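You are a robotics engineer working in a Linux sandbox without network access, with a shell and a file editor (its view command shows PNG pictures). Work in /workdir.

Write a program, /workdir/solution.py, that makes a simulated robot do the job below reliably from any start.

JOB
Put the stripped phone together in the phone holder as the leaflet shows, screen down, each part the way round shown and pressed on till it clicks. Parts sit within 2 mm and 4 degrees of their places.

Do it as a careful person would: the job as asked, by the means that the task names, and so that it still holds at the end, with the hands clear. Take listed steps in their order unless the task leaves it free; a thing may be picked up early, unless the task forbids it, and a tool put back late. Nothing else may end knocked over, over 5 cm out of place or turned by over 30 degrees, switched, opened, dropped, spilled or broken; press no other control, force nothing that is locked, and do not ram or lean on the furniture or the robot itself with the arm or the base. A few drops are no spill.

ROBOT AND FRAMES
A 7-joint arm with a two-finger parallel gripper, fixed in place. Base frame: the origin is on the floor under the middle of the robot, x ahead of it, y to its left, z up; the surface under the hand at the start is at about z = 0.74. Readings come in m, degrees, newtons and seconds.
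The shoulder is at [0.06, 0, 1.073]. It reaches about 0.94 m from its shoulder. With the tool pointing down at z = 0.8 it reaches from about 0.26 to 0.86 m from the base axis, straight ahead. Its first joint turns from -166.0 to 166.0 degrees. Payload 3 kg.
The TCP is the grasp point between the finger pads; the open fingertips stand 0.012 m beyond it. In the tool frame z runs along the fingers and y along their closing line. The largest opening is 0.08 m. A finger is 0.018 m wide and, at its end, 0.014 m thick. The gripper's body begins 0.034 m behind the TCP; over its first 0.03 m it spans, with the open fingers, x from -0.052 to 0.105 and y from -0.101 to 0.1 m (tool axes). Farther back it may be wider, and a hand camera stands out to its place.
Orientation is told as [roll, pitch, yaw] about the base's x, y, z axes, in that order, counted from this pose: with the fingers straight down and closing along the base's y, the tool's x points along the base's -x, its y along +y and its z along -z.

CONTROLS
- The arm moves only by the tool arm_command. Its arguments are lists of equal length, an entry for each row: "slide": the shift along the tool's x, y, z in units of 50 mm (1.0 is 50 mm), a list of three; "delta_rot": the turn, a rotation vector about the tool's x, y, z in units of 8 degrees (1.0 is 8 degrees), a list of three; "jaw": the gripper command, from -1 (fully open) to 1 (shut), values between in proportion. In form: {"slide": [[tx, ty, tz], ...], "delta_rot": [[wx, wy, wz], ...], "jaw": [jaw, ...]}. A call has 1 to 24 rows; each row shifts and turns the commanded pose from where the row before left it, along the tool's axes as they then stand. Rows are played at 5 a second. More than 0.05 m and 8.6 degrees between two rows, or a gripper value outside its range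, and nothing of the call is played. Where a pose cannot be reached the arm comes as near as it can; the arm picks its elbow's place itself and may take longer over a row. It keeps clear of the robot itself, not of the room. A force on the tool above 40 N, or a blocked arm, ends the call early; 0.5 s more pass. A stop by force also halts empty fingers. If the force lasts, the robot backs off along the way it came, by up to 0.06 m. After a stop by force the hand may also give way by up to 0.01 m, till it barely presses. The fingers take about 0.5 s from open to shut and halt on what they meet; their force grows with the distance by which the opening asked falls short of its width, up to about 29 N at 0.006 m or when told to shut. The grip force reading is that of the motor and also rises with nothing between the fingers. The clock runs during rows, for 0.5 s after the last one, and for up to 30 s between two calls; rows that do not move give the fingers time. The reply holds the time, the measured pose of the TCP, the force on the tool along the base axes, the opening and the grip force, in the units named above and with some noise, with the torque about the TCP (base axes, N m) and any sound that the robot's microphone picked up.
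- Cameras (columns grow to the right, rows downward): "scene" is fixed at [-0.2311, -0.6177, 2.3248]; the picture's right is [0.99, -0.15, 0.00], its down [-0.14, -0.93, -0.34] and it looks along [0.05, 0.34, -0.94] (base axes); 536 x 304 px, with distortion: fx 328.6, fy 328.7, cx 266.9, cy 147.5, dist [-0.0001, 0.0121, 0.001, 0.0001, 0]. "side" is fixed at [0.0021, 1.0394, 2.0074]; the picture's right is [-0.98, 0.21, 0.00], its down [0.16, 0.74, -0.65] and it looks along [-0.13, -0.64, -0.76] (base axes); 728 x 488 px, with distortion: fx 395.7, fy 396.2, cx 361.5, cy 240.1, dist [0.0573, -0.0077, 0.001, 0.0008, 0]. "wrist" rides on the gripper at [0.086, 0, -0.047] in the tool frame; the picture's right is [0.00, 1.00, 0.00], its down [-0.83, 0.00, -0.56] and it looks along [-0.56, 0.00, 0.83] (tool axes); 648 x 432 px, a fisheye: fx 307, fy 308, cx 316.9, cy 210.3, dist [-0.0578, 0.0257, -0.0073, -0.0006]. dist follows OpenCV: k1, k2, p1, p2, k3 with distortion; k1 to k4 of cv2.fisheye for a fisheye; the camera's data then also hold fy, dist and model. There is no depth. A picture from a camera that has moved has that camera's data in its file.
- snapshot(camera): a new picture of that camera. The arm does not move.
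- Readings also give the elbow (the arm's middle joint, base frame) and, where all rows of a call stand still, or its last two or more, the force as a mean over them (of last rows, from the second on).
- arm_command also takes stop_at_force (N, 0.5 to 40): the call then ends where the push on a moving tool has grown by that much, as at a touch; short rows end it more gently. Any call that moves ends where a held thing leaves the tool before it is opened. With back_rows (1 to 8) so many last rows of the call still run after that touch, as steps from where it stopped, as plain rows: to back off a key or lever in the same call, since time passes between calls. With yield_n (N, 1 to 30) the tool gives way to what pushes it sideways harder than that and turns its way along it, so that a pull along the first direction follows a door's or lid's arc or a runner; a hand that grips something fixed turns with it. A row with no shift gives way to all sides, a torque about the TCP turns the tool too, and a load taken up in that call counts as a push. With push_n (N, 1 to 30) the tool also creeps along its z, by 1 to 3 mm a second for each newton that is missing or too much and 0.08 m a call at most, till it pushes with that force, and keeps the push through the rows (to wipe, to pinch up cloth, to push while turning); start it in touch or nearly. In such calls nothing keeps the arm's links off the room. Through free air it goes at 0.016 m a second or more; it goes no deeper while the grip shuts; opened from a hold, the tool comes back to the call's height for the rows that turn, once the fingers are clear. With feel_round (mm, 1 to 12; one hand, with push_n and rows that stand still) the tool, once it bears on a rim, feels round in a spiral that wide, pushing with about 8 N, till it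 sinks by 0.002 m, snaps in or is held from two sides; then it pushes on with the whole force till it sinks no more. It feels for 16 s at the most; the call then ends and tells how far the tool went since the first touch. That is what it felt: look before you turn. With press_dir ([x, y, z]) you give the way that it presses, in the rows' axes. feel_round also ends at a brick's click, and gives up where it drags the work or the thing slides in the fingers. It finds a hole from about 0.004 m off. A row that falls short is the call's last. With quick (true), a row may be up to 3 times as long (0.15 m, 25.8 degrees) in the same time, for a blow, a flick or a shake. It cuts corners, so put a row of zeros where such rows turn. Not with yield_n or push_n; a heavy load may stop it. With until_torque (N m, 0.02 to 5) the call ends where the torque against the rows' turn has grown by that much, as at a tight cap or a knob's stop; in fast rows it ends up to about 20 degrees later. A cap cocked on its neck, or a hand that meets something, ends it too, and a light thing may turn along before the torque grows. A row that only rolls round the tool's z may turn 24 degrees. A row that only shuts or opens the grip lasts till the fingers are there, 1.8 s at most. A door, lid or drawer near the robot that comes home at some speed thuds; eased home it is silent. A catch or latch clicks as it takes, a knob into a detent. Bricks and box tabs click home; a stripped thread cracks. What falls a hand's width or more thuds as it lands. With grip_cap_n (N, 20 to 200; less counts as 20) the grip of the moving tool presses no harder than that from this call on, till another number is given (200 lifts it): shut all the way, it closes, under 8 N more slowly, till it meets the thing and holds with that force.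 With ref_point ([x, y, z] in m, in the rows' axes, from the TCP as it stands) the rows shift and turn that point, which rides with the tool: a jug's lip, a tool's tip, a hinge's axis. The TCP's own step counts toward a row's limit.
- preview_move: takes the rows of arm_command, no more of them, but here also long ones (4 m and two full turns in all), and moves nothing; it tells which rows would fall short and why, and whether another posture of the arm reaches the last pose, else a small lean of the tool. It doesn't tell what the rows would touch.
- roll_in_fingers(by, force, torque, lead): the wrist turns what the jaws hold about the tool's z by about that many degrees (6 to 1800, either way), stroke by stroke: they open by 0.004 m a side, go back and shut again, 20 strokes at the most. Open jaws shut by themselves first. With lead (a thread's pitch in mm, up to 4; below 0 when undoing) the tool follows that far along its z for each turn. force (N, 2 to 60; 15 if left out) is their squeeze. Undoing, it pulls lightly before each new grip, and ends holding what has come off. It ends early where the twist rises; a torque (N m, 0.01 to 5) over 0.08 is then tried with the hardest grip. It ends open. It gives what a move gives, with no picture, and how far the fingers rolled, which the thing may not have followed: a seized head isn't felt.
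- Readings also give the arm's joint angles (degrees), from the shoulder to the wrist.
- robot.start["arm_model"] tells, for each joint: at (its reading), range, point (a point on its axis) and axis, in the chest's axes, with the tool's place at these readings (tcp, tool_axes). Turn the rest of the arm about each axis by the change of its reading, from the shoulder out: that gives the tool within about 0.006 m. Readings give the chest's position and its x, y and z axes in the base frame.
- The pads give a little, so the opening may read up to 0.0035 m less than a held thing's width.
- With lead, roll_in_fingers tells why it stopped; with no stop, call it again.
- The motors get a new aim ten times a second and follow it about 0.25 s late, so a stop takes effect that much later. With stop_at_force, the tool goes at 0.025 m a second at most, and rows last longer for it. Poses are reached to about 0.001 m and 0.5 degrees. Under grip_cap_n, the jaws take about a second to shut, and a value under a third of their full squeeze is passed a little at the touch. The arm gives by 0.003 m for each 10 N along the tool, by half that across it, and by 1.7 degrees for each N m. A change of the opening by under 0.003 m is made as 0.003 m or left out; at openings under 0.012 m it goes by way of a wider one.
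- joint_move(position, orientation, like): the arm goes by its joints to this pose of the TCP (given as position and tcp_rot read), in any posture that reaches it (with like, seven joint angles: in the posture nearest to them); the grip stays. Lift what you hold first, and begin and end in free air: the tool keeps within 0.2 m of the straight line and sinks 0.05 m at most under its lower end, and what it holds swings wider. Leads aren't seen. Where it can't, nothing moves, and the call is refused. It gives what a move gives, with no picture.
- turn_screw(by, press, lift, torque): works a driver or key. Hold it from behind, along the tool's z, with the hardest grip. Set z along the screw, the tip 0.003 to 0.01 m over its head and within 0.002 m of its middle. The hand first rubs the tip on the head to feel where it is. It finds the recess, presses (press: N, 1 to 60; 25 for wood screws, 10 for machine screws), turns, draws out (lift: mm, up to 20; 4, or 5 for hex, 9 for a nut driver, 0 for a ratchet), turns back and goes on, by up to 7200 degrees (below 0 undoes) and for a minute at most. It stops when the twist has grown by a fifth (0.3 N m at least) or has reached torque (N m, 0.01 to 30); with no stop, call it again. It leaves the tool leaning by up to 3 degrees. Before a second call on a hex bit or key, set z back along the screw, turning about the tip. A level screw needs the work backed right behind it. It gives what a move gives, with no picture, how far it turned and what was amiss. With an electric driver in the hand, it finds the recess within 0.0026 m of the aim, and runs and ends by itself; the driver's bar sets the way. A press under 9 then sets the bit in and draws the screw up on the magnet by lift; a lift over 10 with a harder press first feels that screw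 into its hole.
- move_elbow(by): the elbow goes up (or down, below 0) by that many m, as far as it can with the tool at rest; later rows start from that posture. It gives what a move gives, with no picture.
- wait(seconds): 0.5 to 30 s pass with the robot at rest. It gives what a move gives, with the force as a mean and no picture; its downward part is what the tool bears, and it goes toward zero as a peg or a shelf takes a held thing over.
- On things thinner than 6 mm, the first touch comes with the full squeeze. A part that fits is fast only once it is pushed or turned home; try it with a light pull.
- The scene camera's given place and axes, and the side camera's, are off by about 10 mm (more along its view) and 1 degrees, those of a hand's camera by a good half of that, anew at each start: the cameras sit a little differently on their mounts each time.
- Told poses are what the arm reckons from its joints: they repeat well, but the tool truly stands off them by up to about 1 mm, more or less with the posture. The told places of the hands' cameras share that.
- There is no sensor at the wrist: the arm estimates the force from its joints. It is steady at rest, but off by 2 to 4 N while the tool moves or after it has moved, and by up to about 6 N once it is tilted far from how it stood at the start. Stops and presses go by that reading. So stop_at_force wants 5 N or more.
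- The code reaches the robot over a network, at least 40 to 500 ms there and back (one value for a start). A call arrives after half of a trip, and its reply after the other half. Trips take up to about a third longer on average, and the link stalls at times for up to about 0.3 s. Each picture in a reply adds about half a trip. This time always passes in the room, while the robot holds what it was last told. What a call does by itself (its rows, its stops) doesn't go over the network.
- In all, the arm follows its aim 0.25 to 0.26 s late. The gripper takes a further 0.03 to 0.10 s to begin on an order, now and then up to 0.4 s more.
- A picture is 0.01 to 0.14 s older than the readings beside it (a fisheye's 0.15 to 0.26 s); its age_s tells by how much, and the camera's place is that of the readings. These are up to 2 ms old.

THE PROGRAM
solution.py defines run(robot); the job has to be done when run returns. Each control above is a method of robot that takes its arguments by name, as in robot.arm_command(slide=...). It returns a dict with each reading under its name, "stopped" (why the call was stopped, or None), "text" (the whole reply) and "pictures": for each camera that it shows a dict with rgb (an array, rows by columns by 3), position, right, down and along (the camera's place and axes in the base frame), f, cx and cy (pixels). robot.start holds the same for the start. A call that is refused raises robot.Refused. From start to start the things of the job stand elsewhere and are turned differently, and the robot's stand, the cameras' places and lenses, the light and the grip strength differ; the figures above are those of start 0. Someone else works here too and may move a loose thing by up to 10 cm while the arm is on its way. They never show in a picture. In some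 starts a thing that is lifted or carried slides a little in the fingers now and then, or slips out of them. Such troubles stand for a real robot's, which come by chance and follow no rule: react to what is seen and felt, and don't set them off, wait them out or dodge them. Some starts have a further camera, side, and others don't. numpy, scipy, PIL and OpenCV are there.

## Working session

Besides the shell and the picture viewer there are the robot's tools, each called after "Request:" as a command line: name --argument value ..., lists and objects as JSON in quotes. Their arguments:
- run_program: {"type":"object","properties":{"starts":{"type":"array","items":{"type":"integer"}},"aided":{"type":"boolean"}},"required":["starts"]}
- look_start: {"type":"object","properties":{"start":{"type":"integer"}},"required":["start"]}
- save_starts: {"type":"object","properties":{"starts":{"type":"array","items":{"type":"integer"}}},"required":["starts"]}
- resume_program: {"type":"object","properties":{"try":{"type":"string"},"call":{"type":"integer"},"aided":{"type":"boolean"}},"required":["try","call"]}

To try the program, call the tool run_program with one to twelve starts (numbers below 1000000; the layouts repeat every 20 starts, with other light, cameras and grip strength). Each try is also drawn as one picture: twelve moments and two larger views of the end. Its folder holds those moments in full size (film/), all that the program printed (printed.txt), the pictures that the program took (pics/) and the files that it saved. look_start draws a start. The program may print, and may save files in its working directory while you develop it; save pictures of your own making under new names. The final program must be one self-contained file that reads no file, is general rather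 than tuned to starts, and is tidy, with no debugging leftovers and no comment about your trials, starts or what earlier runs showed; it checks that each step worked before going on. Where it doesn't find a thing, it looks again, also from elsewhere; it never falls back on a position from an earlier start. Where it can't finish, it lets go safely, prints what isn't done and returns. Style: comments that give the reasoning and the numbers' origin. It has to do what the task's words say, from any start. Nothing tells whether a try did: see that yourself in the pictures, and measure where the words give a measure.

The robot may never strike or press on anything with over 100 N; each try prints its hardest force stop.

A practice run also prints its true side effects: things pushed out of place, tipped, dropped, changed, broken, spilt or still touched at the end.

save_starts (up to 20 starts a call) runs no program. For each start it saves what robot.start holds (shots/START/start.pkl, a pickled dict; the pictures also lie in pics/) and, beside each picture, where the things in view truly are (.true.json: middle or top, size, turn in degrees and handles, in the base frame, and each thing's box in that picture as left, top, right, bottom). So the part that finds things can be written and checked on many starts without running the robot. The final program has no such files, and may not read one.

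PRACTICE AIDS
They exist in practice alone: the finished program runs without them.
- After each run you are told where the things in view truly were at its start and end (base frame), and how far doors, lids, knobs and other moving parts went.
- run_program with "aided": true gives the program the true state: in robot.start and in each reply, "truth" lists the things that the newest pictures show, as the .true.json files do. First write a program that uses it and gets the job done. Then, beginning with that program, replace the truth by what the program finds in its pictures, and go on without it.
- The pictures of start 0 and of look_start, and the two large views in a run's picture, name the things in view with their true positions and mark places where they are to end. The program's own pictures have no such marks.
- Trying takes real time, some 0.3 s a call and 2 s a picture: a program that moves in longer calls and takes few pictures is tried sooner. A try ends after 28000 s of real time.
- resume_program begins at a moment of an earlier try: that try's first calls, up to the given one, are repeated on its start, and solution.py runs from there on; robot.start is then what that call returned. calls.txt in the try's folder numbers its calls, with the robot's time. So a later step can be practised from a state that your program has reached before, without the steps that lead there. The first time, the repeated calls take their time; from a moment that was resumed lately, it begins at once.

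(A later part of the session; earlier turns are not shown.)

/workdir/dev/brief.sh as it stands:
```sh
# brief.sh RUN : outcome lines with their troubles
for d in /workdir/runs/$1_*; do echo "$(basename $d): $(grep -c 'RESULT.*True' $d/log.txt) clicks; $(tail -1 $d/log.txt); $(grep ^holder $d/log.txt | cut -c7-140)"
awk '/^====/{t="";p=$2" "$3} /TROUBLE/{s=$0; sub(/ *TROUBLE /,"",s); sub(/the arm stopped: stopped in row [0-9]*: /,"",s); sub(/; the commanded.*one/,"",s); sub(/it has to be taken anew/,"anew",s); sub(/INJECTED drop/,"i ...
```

Request:
run_program --starts '[8,9,12,18,100,101,102,111,116,114,117,113]' --aided true

```text
start 8: the program ran to its end; ended at 991 s after 589 calls; force stops 0; side effects: none; picture: runs/030_start8/film.png
truly, at the start (base frame, m): phone frame middle [0.542, 0.022, 0.754], turned -56.0 degrees; grilled earpiece middle [0.235, 0.397, 0.753], turned -42.0 degrees; headphone module middle [0.266, 0.369, 0.753], turned -42.0 degrees; phone main board middle [0.272, 0.474, 0.753], turned -42.0 degrees; square camera middle [0.297, 0.341, 0.754], turned -42.0 degrees; narrow charging board middle [0.335, 0.417, 0.753], turned -42.0 degrees; inner cover middle [0.338, 0.539, 0.753], turned -42.0 degrees; long loudspeaker middle [0.397, 0.485, 0.754], turned -42.0 degrees; flat battery middle [0.618, 0.073, 0.754], turned -56.0 degrees; phone back shell middle [0.695, 0.125, 0.755], turned -56.0 degrees; large parts rest middle [0.618, 0.073, 0.749], turned -56.0 degrees
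truly, at the end (base frame, m): phone frame middle [0.469, 0.278, 0.76], turned -45.0 degrees; phone main board middle [0.448, 0.299, 0.762], turned -45.0 degrees; square camera middle [0.443, 0.304, 0.764], turned -46.0 degrees; narrow charging board middle [0.506, 0.241, 0.763], turned -45.0 degrees; inner cover middle [0.442, 0.305, 0.765], turned -45.0 degrees; long loudspeaker middle [0.507, 0.241, 0.764], turned -45.0 degrees; flat battery middle [0.48, 0.267, 0.763], turned -45.0 degrees; phone back shell middle [0.469, 0.278, 0.764], turned -45.0 degrees; phone leaflet middle [0.671, 0.455, 0.873], turned -49.0 degrees; small parts rest middle [0.312, 0.451, 0.748], turned -42.0 degrees; large parts rest middle [0.618, 0.073, 0.749], turned -56.0 degrees; small plug middle [0.189, 0.522, 0.744], turned -45.0 degrees; worn thumb stick middle [0.808, 0.038, 0.753], turned -45.0 degrees; blue phone middle [0.259, 0.655, 0.769], turned -45.0 degrees
The phone is put together.

start 9: the program ran to its end; ended at 846 s after 540 calls; force stops 0; side effects: none; picture: runs/030_start9/film.png
truly, at the start (base frame, m): phone frame middle [0.624, 0.264, 0.754], turned -53.0 degrees; phone main board middle [0.361, 0.612, 0.753], turned -61.0 degrees; narrow charging board middle [0.402, 0.538, 0.753], turned -61.0 degrees; inner cover middle [0.444, 0.652, 0.753], turned -61.0 degrees; long loudspeaker middle [0.483, 0.582, 0.754], turned -61.0 degrees; flat battery middle [0.698, 0.319, 0.754], turned -53.0 degrees; phone back shell middle [0.771, 0.374, 0.755], turned -53.0 degrees
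truly, at the end (base frame, m): phone frame middle [0.575, 0.455, 0.76], turned -45.0 degrees; phone main board middle [0.554, 0.476, 0.762], turned -45.0 degrees; square camera middle [0.549, 0.481, 0.765], turned -46.0 degrees; narrow charging board middle [0.612, 0.418, 0.763], turned -45.0 degrees; inner cover middle [0.548, 0.482, 0.765], turned -45.0 degrees; long loudspeaker middle [0.612, 0.418, 0.764], turned -45.0 degrees; flat battery middle [0.586, 0.444, 0.763], turned -45.0 degrees; phone back shell middle [0.575, 0.455, 0.764], turned -45.0 degrees; large parts rest middle [0.698, 0.319, 0.749], turned -53.0 degrees; small parts rest middle [0.392, 0.578, 0.748], turned -61.0 degrees; phone leaflet middle [0.756, 0.715, 0.873], turned -36.0 degrees; small plug middle [0.295, 0.699, 0.744], turned -45.0 degrees; worn thumb stick middle [0.914, 0.215, 0.753], turned -45.0 degrees; blue phone middle [0.365, 0.832, 0.769], turned -45.0 degrees
The phone is put together.

start 12: the program ran to its end; ended at 787 s after 505 calls; force stops 0; side effects: none; picture: runs/030_start12/film.png
truly, at the start (base frame, m): phone frame middle [0.602, 0.16, 0.754], turned -23.0 degrees; coin motor middle [0.19, 0.46, 0.753], turned -37.0 degrees; grilled earpiece middle [0.224, 0.435, 0.753], turned -37.0 degrees; headphone module middle [0.257, 0.409, 0.753], turned -37.0 degrees; phone main board middle [0.255, 0.514, 0.753], turned -37.0 degrees; square camera middle [0.29, 0.383, 0.754], turned -37.0 degrees; narrow charging board middle [0.322, 0.463, 0.753], turned -37.0 degrees; inner cover middle [0.314, 0.584, 0.753], turned -37.0 degrees; long loudspeaker middle [0.378, 0.535, 0.754], turned -37.0 degrees; flat battery middle [0.638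, 0.244, 0.754], turned -23.0 degrees; phone back shell middle [0.675, 0.328, 0.755], turned -23.0 degrees; small parts rest middle [0.296, 0.495, 0.748], turned -37.0 degrees; small plug middle [0.225, 0.628, 0.744], turned -45.0 degrees; charging lead middle [0.119, 0.593, 0.742]; blue phone middle [0.294, 0.761, 0.769], turned -45.0 degrees; large plug middle [0.155, 0.699, 0.744], turned -45.0 degrees
truly, at the end (base frame, m): phone frame middle [0.504, 0.384, 0.76], turned -45.0 degrees; phone main board middle [0.483, 0.405, 0.762], turned -45.0 degrees; square camera middle [0.479, 0.41, 0.764], turned -46.0 degrees; narrow charging board middle [0.542, 0.347, 0.763], turned -45.0 degrees; inner cover middle [0.478, 0.411, 0.765], turned -45.0 degrees; long loudspeaker middle [0.542, 0.347, 0.764], turned -45.0 degrees; flat battery middle [0.515, 0.373, 0.763], turned -45.0 degrees; phone back shell middle [0.504, 0.384, 0.764], turned -45.0 degrees; large parts rest middle [0.638, 0.244, 0.749], turned -23.0 degrees; small parts rest middle [0.296, 0.495, 0.748], turned -37.0 degrees; phone leaflet middle [0.732, 0.545, 0.873], turned -45.0 degrees; small plug middle [0.225, 0.628, 0.744], turned -45.0 degrees; worn thumb stick middle [0.844, 0.144, 0.753], turned -45.0 degrees; blue phone middle [0.294, 0.761, 0.769], turned -45.0 degrees
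The phone is put together.

start 18: the program ran to its end; ended at 806 s after 543 calls; force stops 0; side effects: none; picture: runs/030_start18/film.png
truly, at the start (base frame, m): phone frame middle [0.607, 0.298, 0.754], turned -45.0 degrees; coin motor middle [0.205, 0.576, 0.753], turned -39.0 degrees; grilled earpiece middle [0.238, 0.55, 0.753], turned -39.0 degrees; phone main board middle [0.27, 0.629, 0.753], turned -39.0 degrees; square camera middle [0.303, 0.497, 0.754], turned -39.0 degrees; narrow charging board middle [0.336, 0.576, 0.753], turned -39.0 degrees; inner cover middle [0.331, 0.698, 0.753], turned -39.0 degrees; long loudspeaker middle [0.394, 0.647, 0.754], turned -39.0 degrees; flat battery middle [0.671, 0.363, 0.754], turned -45.0 degrees; phone back shell middle [0.736, 0.429, 0.755], turned -45.0 degrees; charging lead middle [0.119, 0.734, 0.742]; small parts rest middle [0.311, 0.609, 0.748], turned -39.0 degrees; small plug middle [0.225, 0.769, 0.744], turned -45.0 degrees; charging lead middle [0.006, 0.848, 0.742]; large plug middle [0.155, 0.841, 0.744], turned -45.0 degrees
truly, at the end (base frame, m): phone frame middle [0.504, 0.526, 0.76], turned -45.0 degrees; phone main board middle [0.483, 0.547, 0.762], turned -46.0 degrees; square camera middle [0.479, 0.551, 0.765], turned -45.0 degrees; narrow charging board middle [0.541, 0.489, 0.763], turned -44.0 degrees; inner cover middle [0.478, 0.553, 0.765], turned -45.0 degrees; long loudspeaker middle [0.542, 0.488, 0.764], turned -44.0 degrees; flat battery middle [0.515, 0.515, 0.763], turned -45.0 degrees; phone back shell middle [0.504, 0.526, 0.764], turned -45.0 degrees; small parts rest middle [0.311, 0.609, 0.748], turned -39.0 degrees; large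 parts rest middle [0.671, 0.363, 0.749], turned -45.0 degrees; phone leaflet middle [0.646, 0.798, 0.873], turned -60.0 degrees; small plug middle [0.225, 0.769, 0.744], turned -45.0 degrees; worn thumb stick middle [0.844, 0.285, 0.753], turned -45.0 degrees; blue phone middle [0.294, 0.902, 0.769], turned -45.0 degrees
The phone is put together.

start 100: the program ran to its end; ended at 860 s after 576 calls; force stops 0; side effects: none; picture: runs/030_start100/film.png
truly, at the start (base frame, m): phone frame middle [0.456, -0.368, 0.754], turned -65.0 degrees; coin motor middle [0.449, 0.208, 0.753], turned -88.0 degrees; grilled earpiece middle [0.451, 0.166, 0.753], turned -88.0 degrees; headphone module middle [0.452, 0.124, 0.753], turned -88.0 degrees; phone main board middle [0.532, 0.193, 0.753], turned -88.0 degrees; square camera middle [0.454, 0.082, 0.754], turned -88.0 degrees; narrow charging board middle [0.535, 0.108, 0.753], turned -88.0 degrees; inner cover middle [0.624, 0.191, 0.753], turned -88.0 degrees; long loudspeaker middle [0.627, 0.111, 0.754], turned -88.0 degrees; flat battery middle [0.539, -0.329, 0.754], turned -65.0 degrees; phone back shell middle [0.622, -0.29, 0.755], turned -65.0 degrees; small parts rest middle [0.543, 0.148, 0.748], turned -88.0 degrees; large parts rest middle [0.539, -0.329, 0.749], turned -65.0 degrees
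truly, at the end (base frame, m): phone frame middle [0.578, -0.085, 0.76], turned -90.0 degrees; phone main board middle [0.578, -0.055, 0.762], turned -90.0 degrees; square camera middle [0.578, -0.049, 0.765], turned -90.0 degrees; narrow charging board middle [0.578, -0.138, 0.763], turned -89.0 degrees; inner cover middle [0.578, -0.047, 0.765], turned -90.0 degrees; long loudspeaker middle [0.578, -0.138, 0.764], turned -90.0 degrees; flat battery middle [0.578, -0.101, 0.763], turned -90.0 degrees; phone back shell middle [0.578, -0.085, 0.764], turned -90.0 degrees; phone leaflet middle [0.849, -0.094, 0.873], turned -93.0 degrees; small parts rest middle [0.543, 0.148, 0.748], turned -88.0 degrees; large parts rest middle [0.539, -0.329, 0.749], turned -65.0 degrees; small plug middle [0.553, 0.285, 0.744], turned -90.0 degrees; worn thumb stick middle [0.648, -0.495, 0.753], turned -90.0 degrees; blue phone middle [0.696, 0.33, 0.769], turned -90.0 degrees
The phone is put together.

start 101: the program ran to its end; ended at 811 s after 494 calls; force stops 0; side effects: none; picture: runs/030_start101/film.png
truly, at the start (base frame, m): phone frame middle [0.553, 0.176, 0.754], turned -36.0 degrees; grilled earpiece middle [0.225, 0.546, 0.753], turned -50.0 degrees; headphone module middle [0.252, 0.513, 0.753], turned -50.0 degrees; phone main board middle [0.273, 0.617, 0.753], turned -50.0 degrees; square camera middle [0.279, 0.481, 0.754], turned -50.0 degrees; narrow charging board middle [0.327, 0.551, 0.753], turned -50.0 degrees; inner cover middle [0.347, 0.672, 0.753], turned -50.0 degrees; long loudspeaker middle [0.398, 0.61, 0.754], turned -50.0 degrees; flat battery middle [0.607, 0.25, 0.754], turned -36.0 degrees; phone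 back shell middle [0.661, 0.324, 0.755], turned -36.0 degrees; large parts rest middle [0.607, 0.25, 0.749], turned -36.0 degrees; worn thumb stick middle [0.808, 0.179, 0.753], turned -45.0 degrees
truly, at the end (base frame, m): phone frame middle [0.469, 0.42, 0.76], turned -45.0 degrees; phone main board middle [0.448, 0.441, 0.762], turned -45.0 degrees; square camera middle [0.443, 0.445, 0.765], turned -44.0 degrees; narrow charging board middle [0.506, 0.383, 0.763], turned -46.0 degrees; inner cover middle [0.442, 0.446, 0.765], turned -45.0 degrees; long loudspeaker middle [0.506, 0.382, 0.764], turned -45.0 degrees; flat battery middle [0.48, 0.409, 0.763], turned -45.0 degrees; phone back shell middle [0.469, 0.42, 0.764], turned -45.0 degrees; large parts rest middle [0.607, 0.25, 0.749], turned -36.0 degrees; small parts rest middle [0.309, 0.589, 0.748], turned -50.0 degrees; phone leaflet middle [0.733, 0.58, 0.873], turned -58.0 degrees; small plug middle [0.189, 0.663, 0.744], turned -45.0 degrees; worn thumb stick middle [0.808, 0.179, 0.753], turned -45.0 degrees; blue phone middle [0.258, 0.796, 0.769], turned -45.0 degrees
The phone is put together.

start 102: the program ran to its end; ended at 951 s after 553 calls; force stops 1, the hardest at 40 N; side effects: none; picture: runs/030_start102/film.png
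truly, at the start (base frame, m): phone frame middle [0.503, 0.145, 0.754], turned -65.0 degrees; coin motor middle [0.171, 0.481, 0.753], turned -34.0 degrees; grilled earpiece middle [0.206, 0.457, 0.753], turned -34.0 degrees; headphone module middle [0.24, 0.434, 0.753], turned -34.0 degrees; phone main board middle [0.232, 0.539, 0.753], turned -34.0 degrees; square camera middle [0.275, 0.41, 0.754], turned -34.0 degrees; narrow charging board middle [0.303, 0.49, 0.753], turned -34.0 degrees; inner cover middle [0.289, 0.612, 0.753], turned -34.0 degrees; long loudspeaker middle [0.355, 0.566, 0.754], turned -34.0 degrees; flat battery middle [0.587, 0.184, 0.754], turned -65.0 degrees; phone back shell middle [0.67, 0.222, 0.755], turned -65.0 degrees; large parts rest middle [0.587, 0.184, 0.749], turned -65.0 degrees
truly, at the end (base frame, m): phone frame middle [0.434, 0.384, 0.76], turned -45.0 degrees; phone main board middle [0.412, 0.406, 0.762], turned -44.0 degrees; square camera middle [0.408, 0.41, 0.765], turned -44.0 degrees; narrow charging board middle [0.471, 0.347, 0.763], turned -45.0 degrees; inner cover middle [0.407, 0.411, 0.765], turned -45.0 degrees; long loudspeaker middle [0.471, 0.347, 0.764], turned -46.0 degrees; flat battery middle [0.445, 0.373, 0.763], turned -45.0 degrees; phone back shell middle [0.434, 0.384, 0.764], turned -45.0 degrees; small parts rest middle [0.275, 0.521, 0.748], turned -34.0 degrees; phone leaflet middle [0.67, 0.531, 0.873], turned -36.0 degrees; large parts rest middle [0.587, 0.184, 0.749], turned -65.0 degrees; small plug middle [0.154, 0.628, 0.744], turned -45.0 degrees; worn thumb stick middle [0.773, 0.144, 0.753], turned -45.0 degrees; blue phone middle [0.223, 0.761, 0.769], turned -45.0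 degrees
The phone is put together.

start 111: the program ran to its end; ended at 960 s after 502 calls; force stops 0; side effects: none; picture: runs/030_start111/film.png
truly, at the start (base frame, m): phone frame middle [0.456, 0.183, 0.754], turned -44.0 degrees; coin motor middle [0.122, 0.486, 0.753], turned -32.0 degrees; grilled earpiece middle [0.157, 0.463, 0.753], turned -32.0 degrees; headphone module middle [0.193, 0.441, 0.753], turned -32.0 degrees; phone main board middle [0.18, 0.546, 0.753], turned -32.0 degrees; square camera middle [0.229, 0.419, 0.754], turned -32.0 degrees; narrow charging board middle [0.253, 0.501, 0.753], turned -32.0 degrees; inner cover middle [0.233, 0.621, 0.753], turned -32.0 degrees; long loudspeaker middle [0.301, 0.579, 0.754], turned -32.0 degrees; flat battery middle [0.52, 0.249, 0.754], turned -44.0 degrees; phone back shell middle [0.584, 0.316, 0.755], turned -44.0 degrees; large parts rest middle [0.52, 0.249, 0.749], turned -44.0 degrees; worn thumb stick middle [0.702, 0.144, 0.753], turned -45.0 degrees
truly, at the end (base frame, m): phone frame middle [0.363, 0.385, 0.76], turned -45.0 degrees; phone main board middle [0.341, 0.406, 0.762], turned -45.0 degrees; square camera middle [0.337, 0.41, 0.765], turned -45.0 degrees; narrow charging board middle [0.4, 0.347, 0.763], turned -46.0 degrees; inner cover middle [0.336, 0.411, 0.765], turned -45.0 degrees; long loudspeaker middle [0.4, 0.347, 0.764], turned -46.0 degrees; flat battery middle [0.374, 0.374, 0.763], turned -45.0 degrees; phone back shell middle [0.363, 0.385, 0.764], turned -45.0 degrees; large parts rest middle [0.52, 0.249, 0.749], turned -44.0 degrees; small parts rest middle [0.224, 0.53, 0.748], turned -32.0 degrees; phone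 leaflet middle [0.601, 0.545, 0.873], turned -44.0 degrees; small plug middle [0.083, 0.628, 0.744], turned -45.0 degrees; worn thumb stick middle [0.702, 0.144, 0.753], turned -45.0 degrees
The phone is put together.

start 116: the program ran to its end; ended at 719 s after 467 calls; force stops 0; side effects: none; picture: runs/030_start116/film.png
truly, at the start (base frame, m): phone frame middle [0.523, 0.208, 0.754], turned -40.0 degrees; headphone module middle [0.219, 0.535, 0.753], turned -53.0 degrees; phone main board middle [0.245, 0.637, 0.753], turned -53.0 degrees; square camera middle [0.245, 0.501, 0.754], turned -53.0 degrees; narrow charging board middle [0.296, 0.569, 0.753], turned -53.0 degrees; inner cover middle [0.321, 0.688, 0.753], turned -53.0 degrees; long loudspeaker middle [0.37, 0.624, 0.754], turned -53.0 degrees; flat battery middle [0.582, 0.279, 0.754], turned -40.0 degrees; phone back shell middle [0.642, 0.349, 0.755], turned -40.0 degrees; large parts rest middle [0.582, 0.279, 0.749], turned -40.0 degrees; worn thumb stick middle [0.773, 0.215, 0.753], turned -45.0 degrees; worn thumb stick middle [0.819, 0.169, 0.753], turned -45.0 degrees
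truly, at the end (base frame, m): phone frame middle [0.433, 0.455, 0.76], turned -45.0 degrees; phone main board middle [0.412, 0.476, 0.762], turned -44.0 degrees; square camera middle [0.408, 0.481, 0.764], turned -46.0 degrees; narrow charging board middle [0.471, 0.418, 0.763], turned -43.0 degrees; inner cover middle [0.407, 0.482, 0.765], turned -45.0 degrees; long loudspeaker middle [0.471, 0.418, 0.764], turned -45.0 degrees; flat battery middle [0.444, 0.444, 0.763], turned -45.0 degrees; phone back shell middle [0.433, 0.455, 0.764], turned -45.0 degrees; small parts rest middle [0.28, 0.607, 0.748], turned -53.0 degrees; large parts rest middle [0.582, 0.279, 0.749], turned -40.0 degrees; phone leaflet middle [0.67, 0.652, 0.873], turned -33.0 degrees; small plug middle [0.154, 0.699, 0.744], turned -45.0 degrees; worn thumb stick middle [0.773, 0.215, 0.753], turned -45.0 degrees; blue phone middle [0.223, 0.832, 0.769], turned -45.0 degrees
The phone is put together.

start 114: the program ran to its end; ended at 1106 s after 654 calls; force stops 0; side effects: none; picture: runs/030_start114/film.png
truly, at the start (base frame, m): phone frame middle [0.632, 0.117, 0.754], turned -39.0 degrees; coin motor middle [0.223, 0.466, 0.753], turned -53.0 degrees; grilled earpiece middle [0.249, 0.432, 0.753], turned -53.0 degrees; headphone module middle [0.274, 0.399, 0.753], turned -53.0 degrees; phone main board middle [0.299, 0.501, 0.753], turned -53.0 degrees; square camera middle [0.299, 0.365, 0.754], turned -53.0 degrees; narrow charging board middle [0.351, 0.433, 0.753], turned -53.0 degrees; inner cover middle [0.376, 0.553, 0.753], turned -53.0 degrees; long loudspeaker middle [0.424, 0.488, 0.754], turned -53.0 degrees; flat battery middle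 [0.69, 0.188, 0.754], turned -39.0 degrees; phone back shell middle [0.749, 0.259, 0.755], turned -39.0 degrees; large parts rest middle [0.69, 0.188, 0.749], turned -39.0 degrees; small parts rest middle [0.335, 0.471, 0.748], turned -53.0 degrees
truly, at the end (base frame, m): phone frame middle [0.54, 0.349, 0.76], turned -45.0 degrees; phone main board middle [0.518, 0.37, 0.762], turned -45.0 degrees; square camera middle [0.514, 0.374, 0.765], turned -46.0 degrees; narrow charging board middle [0.577, 0.312, 0.763], turned -45.0 degrees; inner cover middle [0.513, 0.376, 0.765], turned -45.0 degrees; long loudspeaker middle [0.577, 0.311, 0.764], turned -45.0 degrees; flat battery middle [0.551, 0.338, 0.763], turned -45.0 degrees; phone back shell middle [0.54, 0.349, 0.764], turned -45.0 degrees; large parts rest middle [0.69, 0.188, 0.749], turned -39.0 degrees; small parts rest middle [0.335, 0.471, 0.748], turned -53.0 degrees; phone leaflet middle [0.788, 0.514, 0.873], turned -57.0 degrees; small plug middle [0.26, 0.592, 0.744], turned -45.0 degrees; worn thumb stick middle [0.879, 0.108, 0.753], turned -45.0 degrees; blue phone middle [0.33, 0.725, 0.769], turned -45.0 degrees
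The phone is put together.

start 117: the program ran to its end; ended at 872 s after 585 calls; force stops 0; side effects: none; picture: runs/030_start117/film.png
truly, at the start (base frame, m): phone frame middle [0.488, 0.357, 0.754], turned -71.0 degrees; coin motor middle [0.193, 0.703, 0.753], turned -46.0 degrees; grilled earpiece middle [0.223, 0.673, 0.753], turned -46.0 degrees; headphone module middle [0.252, 0.643, 0.753], turned -46.0 degrees; phone main board middle [0.265, 0.747, 0.753], turned -46.0 degrees; square camera middle [0.281, 0.613, 0.754], turned -46.0 degrees; narrow charging board middle [0.324, 0.687, 0.753], turned -46.0 degrees; inner cover middle [0.334, 0.808, 0.753], turned -46.0 degrees; long loudspeaker middle [0.39, 0.751, 0.754], turned -46.0 degrees; flat battery middle [0.575, 0.387, 0.754], turned -71.0 degrees; phone back shell middle [0.662, 0.417, 0.755], turned -71.0 degrees; large parts rest middle [0.575, 0.387, 0.749], turned -71.0 degrees; small parts rest middle [0.303, 0.722, 0.748], turned -46.0 degrees
truly, at the end (base frame, m): phone frame middle [0.469, 0.561, 0.76], turned -45.0 degrees; phone main board middle [0.448, 0.582, 0.762], turned -45.0 degrees; square camera middle [0.443, 0.586, 0.764], turned -45.0 degrees; narrow charging board middle [0.506, 0.524, 0.763], turned -45.0 degrees; inner cover middle [0.442, 0.588, 0.765], turned -45.0 degrees; long loudspeaker middle [0.507, 0.523, 0.764], turned -45.0 degrees; flat battery middle [0.48, 0.55, 0.763], turned -45.0 degrees; phone back shell middle [0.469, 0.561, 0.764], turned -45.0 degrees; large parts rest middle [0.575, 0.387, 0.749], turned -71.0 degrees; small parts rest middle [0.303, 0.722, 0.748], turned -46.0 degrees; phone leaflet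 middle [0.662, 0.764, 0.873], turned -50.0 degrees; small plug middle [0.189, 0.805, 0.744], turned -45.0 degrees; worn thumb stick middle [0.808, 0.32, 0.753], turned -45.0 degrees; blue phone middle [0.259, 0.938, 0.769], turned -45.0 degrees
The phone is put together.

start 113: the program ran to its end; ended at 1083 s after 637 calls; force stops 0; side effects: none; picture: runs/030_start113/film.png
truly, at the start (base frame, m): phone frame middle [0.493, 0.348, 0.754], turned -68.0 degrees; coin motor middle [0.181, 0.706, 0.753], turned -48.0 degrees; grilled earpiece middle [0.209, 0.675, 0.753], turned -48.0 degrees; headphone module middle [0.237, 0.644, 0.753], turned -48.0 degrees; phone main board middle [0.254, 0.748, 0.753], turned -48.0 degrees; square camera middle [0.266, 0.613, 0.754], turned -48.0 degrees; narrow charging board middle [0.311, 0.685, 0.753], turned -48.0 degrees; inner cover middle [0.326, 0.806, 0.753], turned -48.0 degrees; long loudspeaker middle [0.38, 0.747, 0.754], turned -48.0 degrees; flat battery middle [0.579, 0.383, 0.754], turned -68.0 degrees; phone back shell middle [0.664, 0.417, 0.755], turned -68.0 degrees; small parts rest middle [0.292, 0.721, 0.748], turned -48.0 degrees; charging lead middle [0.084, 0.77, 0.742]; small plug middle [0.189, 0.805, 0.744], turned -45.0 degrees; large parts rest middle [0.579, 0.383, 0.749], turned -68.0 degrees
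truly, at the end (base frame, m): phone frame middle [0.469, 0.561, 0.76], turned -45.0 degrees; phone main board middle [0.448, 0.582, 0.762], turned -44.0 degrees; square camera middle [0.443, 0.586, 0.765], turned -44.0 degrees; narrow charging board middle [0.506, 0.524, 0.763], turned -45.0 degrees; inner cover middle [0.442, 0.588, 0.765], turned -45.0 degrees; long loudspeaker middle [0.507, 0.523, 0.764], turned -45.0 degrees; flat battery middle [0.48, 0.55, 0.763], turned -45.0 degrees; phone back shell middle [0.469, 0.561, 0.764], turned -45.0 degrees; large parts rest middle [0.579, 0.383, 0.749], turned -68.0 degrees; small parts rest middle [0.292, 0.721, 0.748], turned -48.0 degrees; phone leaflet middle [0.716, 0.743, 0.873], turned -41.0 degrees; small plug middle [0.189, 0.805, 0.744], turned -45.0 degrees; worn thumb stick middle [0.808, 0.32, 0.753], turned -45.0 degrees; blue phone middle [0.259, 0.938, 0.769], turned -45.0 degrees
The phone is put together.
```

```bash
cd /workdir; bash dev/brief.sh 030 1 | cut -c1-260
```

```text
030_start100: 10 clicks; calls 576 time 711;  [577.8 -85.1 740.5 | -90.0 0.0 0.0] mount [ 2.98 -3.47 -2.98 -0.07 -0.1   0.22] 11 [0.21 0.45 0.28 0.14 0.16 0.07]
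  headphone module | anew 148
030_start101: 10 clicks; calls 494 time 695;  [468.9 419.7 740.5 | -45.0 0.0 0.0] mount [-2.79 -5.21  7.84 -0.17 -0.23 -0.33] 11 [0.28 0.35 0.24 0.16 0.08 0.07]
030_start102: 10 clicks; calls 553 time 728;  [433.4 384.0 740.3 | -45.0 0.0 0.0] mount [-6.31 -1.17  4.45 -0.23  0.22 -0.07] 11 [0.24 0.14 0.27 0.19 0.11 0.06]
  inner cover | the held thing left the tool 390
030_start111: 10 clicks; calls 502 time 734;  [362.1 384.1 740.5 | -45.0 0.0 0.0] mount [-7.05 -0.94 -4.17 -0.06  0.11  0.32] 11 [0.31 0.31 0.35 0.14 0.11 0.09]
030_start113: 10 clicks; calls 637 time 857;  [469.2 560.7 740.1 | -45.0 0.0 0.0] mount [-0.84  1.65 -2.69 -0.13 -0.13 -0.11] 10 [0.43 0.39 0.18 0.16 0.12 0.07]
  headphone module | anew 108
  inner cover | anew 396
  loudspeaker 467 | anew 489
030_start114: 10 clicks; calls 654 time 868;  [539.4 348.9 740.3 | -45.0 0.0 0.0] mount [-4.29  0.25  1.75 -0.09 -0.53  0.43] 11 [0.28 0.44 0.28 0.17 0.15 0.09]
  headphone module | anew 95
  main board | the held thing left the tool 262
  inner cover | the held thing left the tool 413 | it has not gone home 433 | anew 455
030_start116: 10 clicks; calls 467 time 636;  [433.2 454.9 739.9 | -45.1 0.0 0.0] mount [ 3.48  0.87 -6.88 -0.85  0.   -0.07] 11 [0.37 0.33 0.36 0.17 0.1  0.06]
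030_start117: 10 clicks; calls 585 time 751;  [469.1 560.9 740.4 | -45.1 0.0 0.0] mount [-2.39 -1.34  0.59 -0.05  0.4  -0.22] 10 [0.6  0.48 0.34 0.16 0.12 0.11]
  inner cover | anew 353
  loudspeaker 416 | anew 433
030_start12: 10 clicks; calls 505 time 678;  [504.5 384.0 739.8 | -45.1 0.0 0.0] mount [ 4.57 -0.22  7.83  0.25 -0.31 -0.01] 11 [0.61 0.63 0.34 0.27 0.25 0.08]
030_start18: 10 clicks; calls 543 time 665;  [504.2 525.3 740.5 | -45.1 0.0 0.0] mount [ 0.35  2.67 -0.31 -0.06 -0.36  0.  ] 10 [0.42 0.36 0.32 0.23 0.15 0.06]
  earpiece 126 | it has slid in the fingers 143
030_start8: 10 clicks; calls 589 time 791;  [468.3 278.0 740.2 | -45.0 0.0 0.0] mount [ 1.54 -2.48  1.99 -0.75  0.5  -0.4 ] 11 [0.55 0.25 0.18 0.24 0.11 0.14]
  camera 246 | it has slid in the fingers 267
  loudspeaker 427 | it has slid in the fingers 444
030_start9: 10 clicks; calls 540 time 710;  [575.2 453.9 739.7 | -45.1 0.0 0.0] mount [-2.35 -9.34  6.79 -0.28 -0.16 -0.03] 10 [0.44 0.28 0.31 0.19 0.14 0.06]
  headphone module | anew 90
```

```bash
cd /workdir; ls; ls dev src; wc -l src/*; cat src/a_head.py src/b_models.py
```

```text
dev
pics
runs
shots
solution.py
src
start0
v
dev:
base.py
base2.py
brief.sh
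build.py
cam.py
ex1.py
ex2.py
ex3.py
ex4.py
ex5.py
fit.py
h_data.py
h_log.py
h_state.py
h_x.py
layouts.py
mkres.py
off.py
prog.py
rec.py
sheet.py
src_v1
sub.py
t1.py
t10.py
t11.py
t12.py
t2.py
t3.py
t4.py
t5.py
t6.py
t7.py
t8.py
t9.py
ta.py
tc.py
tc2.py

src:
a_head.py
b_models.py
c_vision.py
d_arm.py
e_job.py
   66 src/a_head.py
  130 src/b_models.py
  355 src/c_vision.py
  174 src/d_arm.py
  507 src/e_job.py
 1232 total
"""Puts the stripped phone together in its holder."""
from collections import namedtuple
from contextlib import suppress

import cv2
import numpy as np
from scipy.ndimage import gaussian_filter1d
from scipy.optimize import least_squares
from scipy.spatial.transform import Rotation

# --------------------------------------------------------------------------------------
# Poses: 4 x 4 matrices. Lengths are in mm and angles in degrees throughout.
# --------------------------------------------------------------------------------------

inv = np.linalg.inv
norm = np.linalg.norm


def pose(x=0.0, y=0.0, z=0.0, yaw=0.0, pitch=0.0, roll=0.0):
    m = np.eye(4)
    m[:3, :3] = Rotation.from_euler('xyz', [roll, pitch, yaw], degrees=True).as_matrix()
    m[:3, 3] = x, y, z
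    return m


def nudge(six):
    """The pose of a shift and a rotation vector."""
    m = np.eye(4)
    m[:3, :3] = Rotation.from_rotvec(six[3:], degrees=True).as_matrix()
    m[:3, 3] = six[:3]
    return m


def gap(a, b):
    """The shift and the rotation vector that lead from pose a to pose b, in a's axes."""
    m = inv(a) @ b
    return np.r_[m[:3, 3], Rotation.from_matrix(m[:3, :3]).as_rotvec(degrees=True)]


def apply(m, points):
    return np.asarray(points, float) @ m[:3, :3].T + m[:3, 3]


def unit(vectors):
    return vectors / np.maximum(norm(vectors, axis=-1, keepdims=True), 1e-9)


def wrap(angle, period=360.0):
    return (angle + period / 2) % period - period / 2


def yaw_of(m):
    return np.degrees(np.arctan2(m[1, 0], m[0, 0]))


def tilt_of(m):
    return np.degrees(np.arccos(np.clip(m[2, 2], -1, 1)))


def levelled(m):
    return pose(*m[:3, 3], yaw_of(m))


def raised(m, by, up=(0, 0, 1)):
    return pose(*np.multiply(up, by / up[2])) @ m


# --------------------------------------------------------------------------------------
# The things. Each is a list of upright prisms and flat marks with rounded corners, measured
# in calibrated close-ups. A thing's origin is the middle of its foot; its x runs from the
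# phone's camera end to its bottom end, as the leaflet shows the part lying in the frame.
# Colours only say which way the picture changes across an edge, so they can be rough.
# --------------------------------------------------------------------------------------

Shape = namedtuple('Shape', 'x y w h radii low top colour side wall')

BLACK, DARK, SLATE = (35, 35, 35), (65, 65, 67), (95, 95, 98)
GREY, SILVER, CREAM, WHITE = (150, 150, 148), (185, 182, 178), (220, 214, 198), (238, 232, 230)
GREEN, BLUE, NAVY, MAT = (55, 110, 75), (60, 120, 185), (60, 100, 145), (95, 145, 200)
ORANGE, GOLD = (195, 115, 60), (225, 195, 115)
OPEN = (np.nan,) * 3        # nothing known: a hole, or what lies beyond the models
HAND = (-1, -1, -1)         # the gripper, whose edges are never measured


def solid(x, y, w, h, radius, low, top, colour, side=None, wall=np.inf):
    """radius is that of all corners, or a pair: those at the -x end and at the +x end."""
    return Shape(x, y, w, h, np.broadcast_to(radius, 2), low, top, colour, side or colour, wall)


def mark(x, y, w, h, radius, z, colour):
    return solid(x, y, w, h, radius, z, z, colour)


def disc(x, y, diameter, z, colour):
    return mark(x, y, diameter, diameter, diameter / 2, z, colour)


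SIGNS = (-1, 1)
PAD_TOP = 16.8              # the holder's two pads, on which the frame lies
FLOOR, RIM = 3.7, 5.4       # the frame's floor and the top of its rim, above its foot

HOLDER = ([solid(0, 0, 168.5, 94.3, 5, 0, 8.7, SILVER, NAVY)]
          + [solid(44.1 * s, 0, 18, 40, 2, 8.7, PAD_TOP, BLACK) for s in SIGNS]
          + [solid(66.6 * s, 0, 9, 34, 0, 8.7, 19.5, BLUE) for s in SIGNS]
          + [solid(44.1 * s, 32.8 * t, 16.1, 8, 0, 8.7, 19.5, BLUE) for s in SIGNS for t in SIGNS])

FRAME = [solid(0, 0, 123.2, 56.8, 8.3, 0, FLOOR, SLATE, DARK), solid(0, 0, 123.2, 56.8, 8.3, FLOOR, RIM, DARK, wall=1),
         mark(15.5, 0, 55, 51.2, 0, FLOOR, (75, 73, 72)),
         mark(16, 0, 28, 24, 0, FLOOR, WHITE), mark(-29.6, 0, 27.8, 49.8, 0, FLOOR, GREEN),
         mark(52.7, 0, 11.7, 42, 0, FLOOR, NAVY), mark(-52.8, 17, 11.8, 7.8, 0, FLOOR, ORANGE),
         disc(-52.7, -17, 10.2, FLOOR, SILVER)]

HEADPHONE = ([solid(0, 0, 12.5, 8.9, 0.5, 0, 4.5, ORANGE), mark(-4.8, 0, 2.4, 6, 0, 4.5, DARK)]
             + [mark(x, 2.5 * s, 1.7, 2.1, 0, 4.5, GOLD) for x in (-0.85, 1.7, 4.2) for s in SIGNS])

EARPIECE = [solid(0, 0, 8.1, 13.05, 1, 0, 4.2, DARK, BLACK)]

MOTOR = [solid(0, 0, 11, 11, 5.5, 0, 4.4, SILVER), disc(0, 0, 5, 4.4, DARK)]

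MAIN_BOARD = ([solid(0, 0, 29.8, 53, 1, 0, 1.25, GREEN), mark(-6.05, 0, 13, 13, 1, 1.25, (45, 70, 55)),
               mark(-6.05, 0, 8.5, 8.5, 0, 1.25, GOLD), solid(-5.8, 16.5, 15.9, 17.2, 0, 1.25, 3.55, CREAM, SLATE),
               solid(8.4, 16.5, 10.3, 17.1, 0, 1.25, 3.55, GREY, SLATE), mark(8.4, 16.5, 6.75, 10.8, 0, 3.55, DARK),
               solid(0, -19, 27.3, 12.2, 0, 1.25, 3.55, CREAM, SLATE)]
              + [mark(13.1, y, 3.3, 1.9, 0, 1.25, GOLD) for y in (-3, 0, 3)])

CAMERA = [solid(0, 0, 11.1, 11.1, 0.5, 0, 4.5, BLACK, GREY), solid(0, 0, 8, 8, 4, 4.5, 6, BLACK),
          disc(0, 0, 4.1, 6, (40, 45, 85))]

CHARGER = ([solid(0, 0, 13, 43.5, 2, 0, 1.2, NAVY), solid(3.35, 0, 6.6, 8.4, 0, 1.2, 4.25, CREAM, GREY),
            solid(-3.3, 13.45, 5.3, 11.6, 0, 1.2, 3.5, CREAM, SLATE), solid(-3.7, -13.6, 5, 10.6, 0, 1.2, 3.2, DARK, BLACK)]
           + [mark(2.9, y, 3.1, 1.6, 0, 1.2, GOLD) for y in (15, 17.4, 19.8)])

COVER = [solid(0, 0, 45.8, 56.2, (7.4, 0), 2.6, 4.1, SLATE), mark(1.7, 0, 12, 12, 1, 4.1, OPEN),
         mark(-10.8, -19, 13.9, 5.9, 0, 4.1, GOLD), mark(-2, 14.6, 29, 1.1, 0, 4.1, GOLD),
         mark(-6, 22.4, 21, 1.1, 0, 4.1, GOLD), mark(-16.2, 18.5, 1.1, 7.8, 0, 4.1, GOLD)]

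SPEAKER = [solid(0, 0, 14.85, 53.5, (0, 6.3), 4.4, 5.9, DARK),
           mark(-0.33, 5.5, 8.8, 17, 1, 5.9, CREAM), mark(-0.33, 5.5, 6.7, 14.8, 0, 5.9, DARK)]

BATTERY = [solid(0, 0, 57, 53.4, 0.5, 0, 5.3, DARK), mark(-25.5, 0, 6, 53.4, 0, 5.3, GOLD),
           mark(18.56, 17.43, 8.8, 8.9, 2, 5.3, WHITE)]

SHELL = ([solid(0, 0, 126.3, 59.9, 9.8, 0, 8.05, WHITE), disc(-36.1, 0, 14.8, 8.05, DARK), disc(-36.1, 0, 10.8, 8.05, OPEN)]
         + [disc(x, 2.2 * k - 1.55, 1.1, 8.05, DARK) for x in (52.1, 54.3, 56.5) for k in range(7)])

TIP = 12.0                  # the fingertips stand this far beyond the TCP
DOWN = np.diag([-1.0, 1.0, -1.0, 1.0])      # the tool's axes at zero roll, pitch and yaw


def hand_shapes(opening):
    """What of the gripper can hide things, in tool axes: fingers, links and body, a little large."""
    half = opening / 2
    return ([solid(0, s * (half + 7.6), 19.5, 15.6, 0, -16, TIP, HAND) for s in SIGNS]
            + [solid(0, s * (half + 24), 30, 44, 0, -36, -10, HAND) for s in SIGNS]
            + [solid(0, 0, 76, 210, 0, -44, -33, HAND)])


# The two rests, and where on the mat (in the holder's axes) each is looked for first.
Rest = namedtuple('Rest', 'w h side')
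SMALL_REST, LARGE_REST = Rest(170, 250, -1), Rest(160, 270, 1)
REST_TOP, PEDESTAL = 3.0, 10.8      # heights above the mat of their plates and of the parts on them

# The parts in the leaflet's order.
#   rest, slot  the rest that offers it, and its place there: only a hint where to look first
#   seat        where its foot belongs: x and y in the frame, and z above the frame's floor
#   turn        the hand's yaw against the part: 180 grips it across the phone, 90 along it,
#               whichever leaves the fingers room beside the parts that are already in
#   tip         the fingertips' height above its foot: low, but clear of the frame's rim if possible
#   period      the turn after which it looks the same again (0: it is round)
#   spread      the opening of the fingers that press it, wide so that a large part goes down level
#   pressed     the height above the floor at which those fingers rest on it once it is home
Part = namedtuple('Part', 'name shapes rest slot seat turn tip period spread pressed')
PARTS = [Part('frame', FRAME, LARGE_REST, (0, -92), (0, 0, -FLOOR), 180, -2.0, 360, 0, 0.0),
         Part('headphone module', HEADPHONE, SMALL_REST, (21, -92), (-53.5, 17, 0), 90, -0.2, 360, 0, 4.5),
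         Part('earpiece', EARPIECE, SMALL_REST, (-21, -92), (-53, 0, 0), 90, -0.2, 180, 0, 4.2),
         Part('coin motor', MOTOR, SMALL_REST, (-63, -92), (-53, -17, 0), 90, -0.2, 0, 0, 4.4),
         Part('main board', MAIN_BOARD, SMALL_REST, (-44, -10), (-30, 0, 0), 180, -1.0, 360, 24, 3.5),
         Part('camera', CAMERA, SMALL_REST, (63, -92), (-36, 0, 1.2), 180, 0.3, 90, 0, 6.7),
         Part('charging board', CHARGER, SMALL_REST, (40, -10), (53, 0, 0), 180, -1.0, 360, 0, 4.2),
         Part('inner cover', COVER, SMALL_REST, (-40, 82), (-37.7, 0, 1.7), 180, 0.3, 360, 24, 5.8),
         Part('loudspeaker', SPEAKER, SMALL_REST, (40, 82), (53.3, 0, 0), 180, 1.5, 360, 0, 5.9),
         Part('battery', BATTERY, LARGE_REST, (0, 0), (16, 0, 0), 180, 1.0, 360, 0, 5.3),
         Part('back shell', SHELL, LARGE_REST, (0, 92), (0, 0, -1), 180, 1.0, 360, 24, 7.1)]


def top_of(part):
    return max(s.top for s in part.shapes)


def length_of(part):
    return max(part.shapes[0].w, part.shapes[0].h)


def is_small(part):
    """Small enough to vanish between the 18 mm wide fingers."""
    return length_of(part) < 18
```

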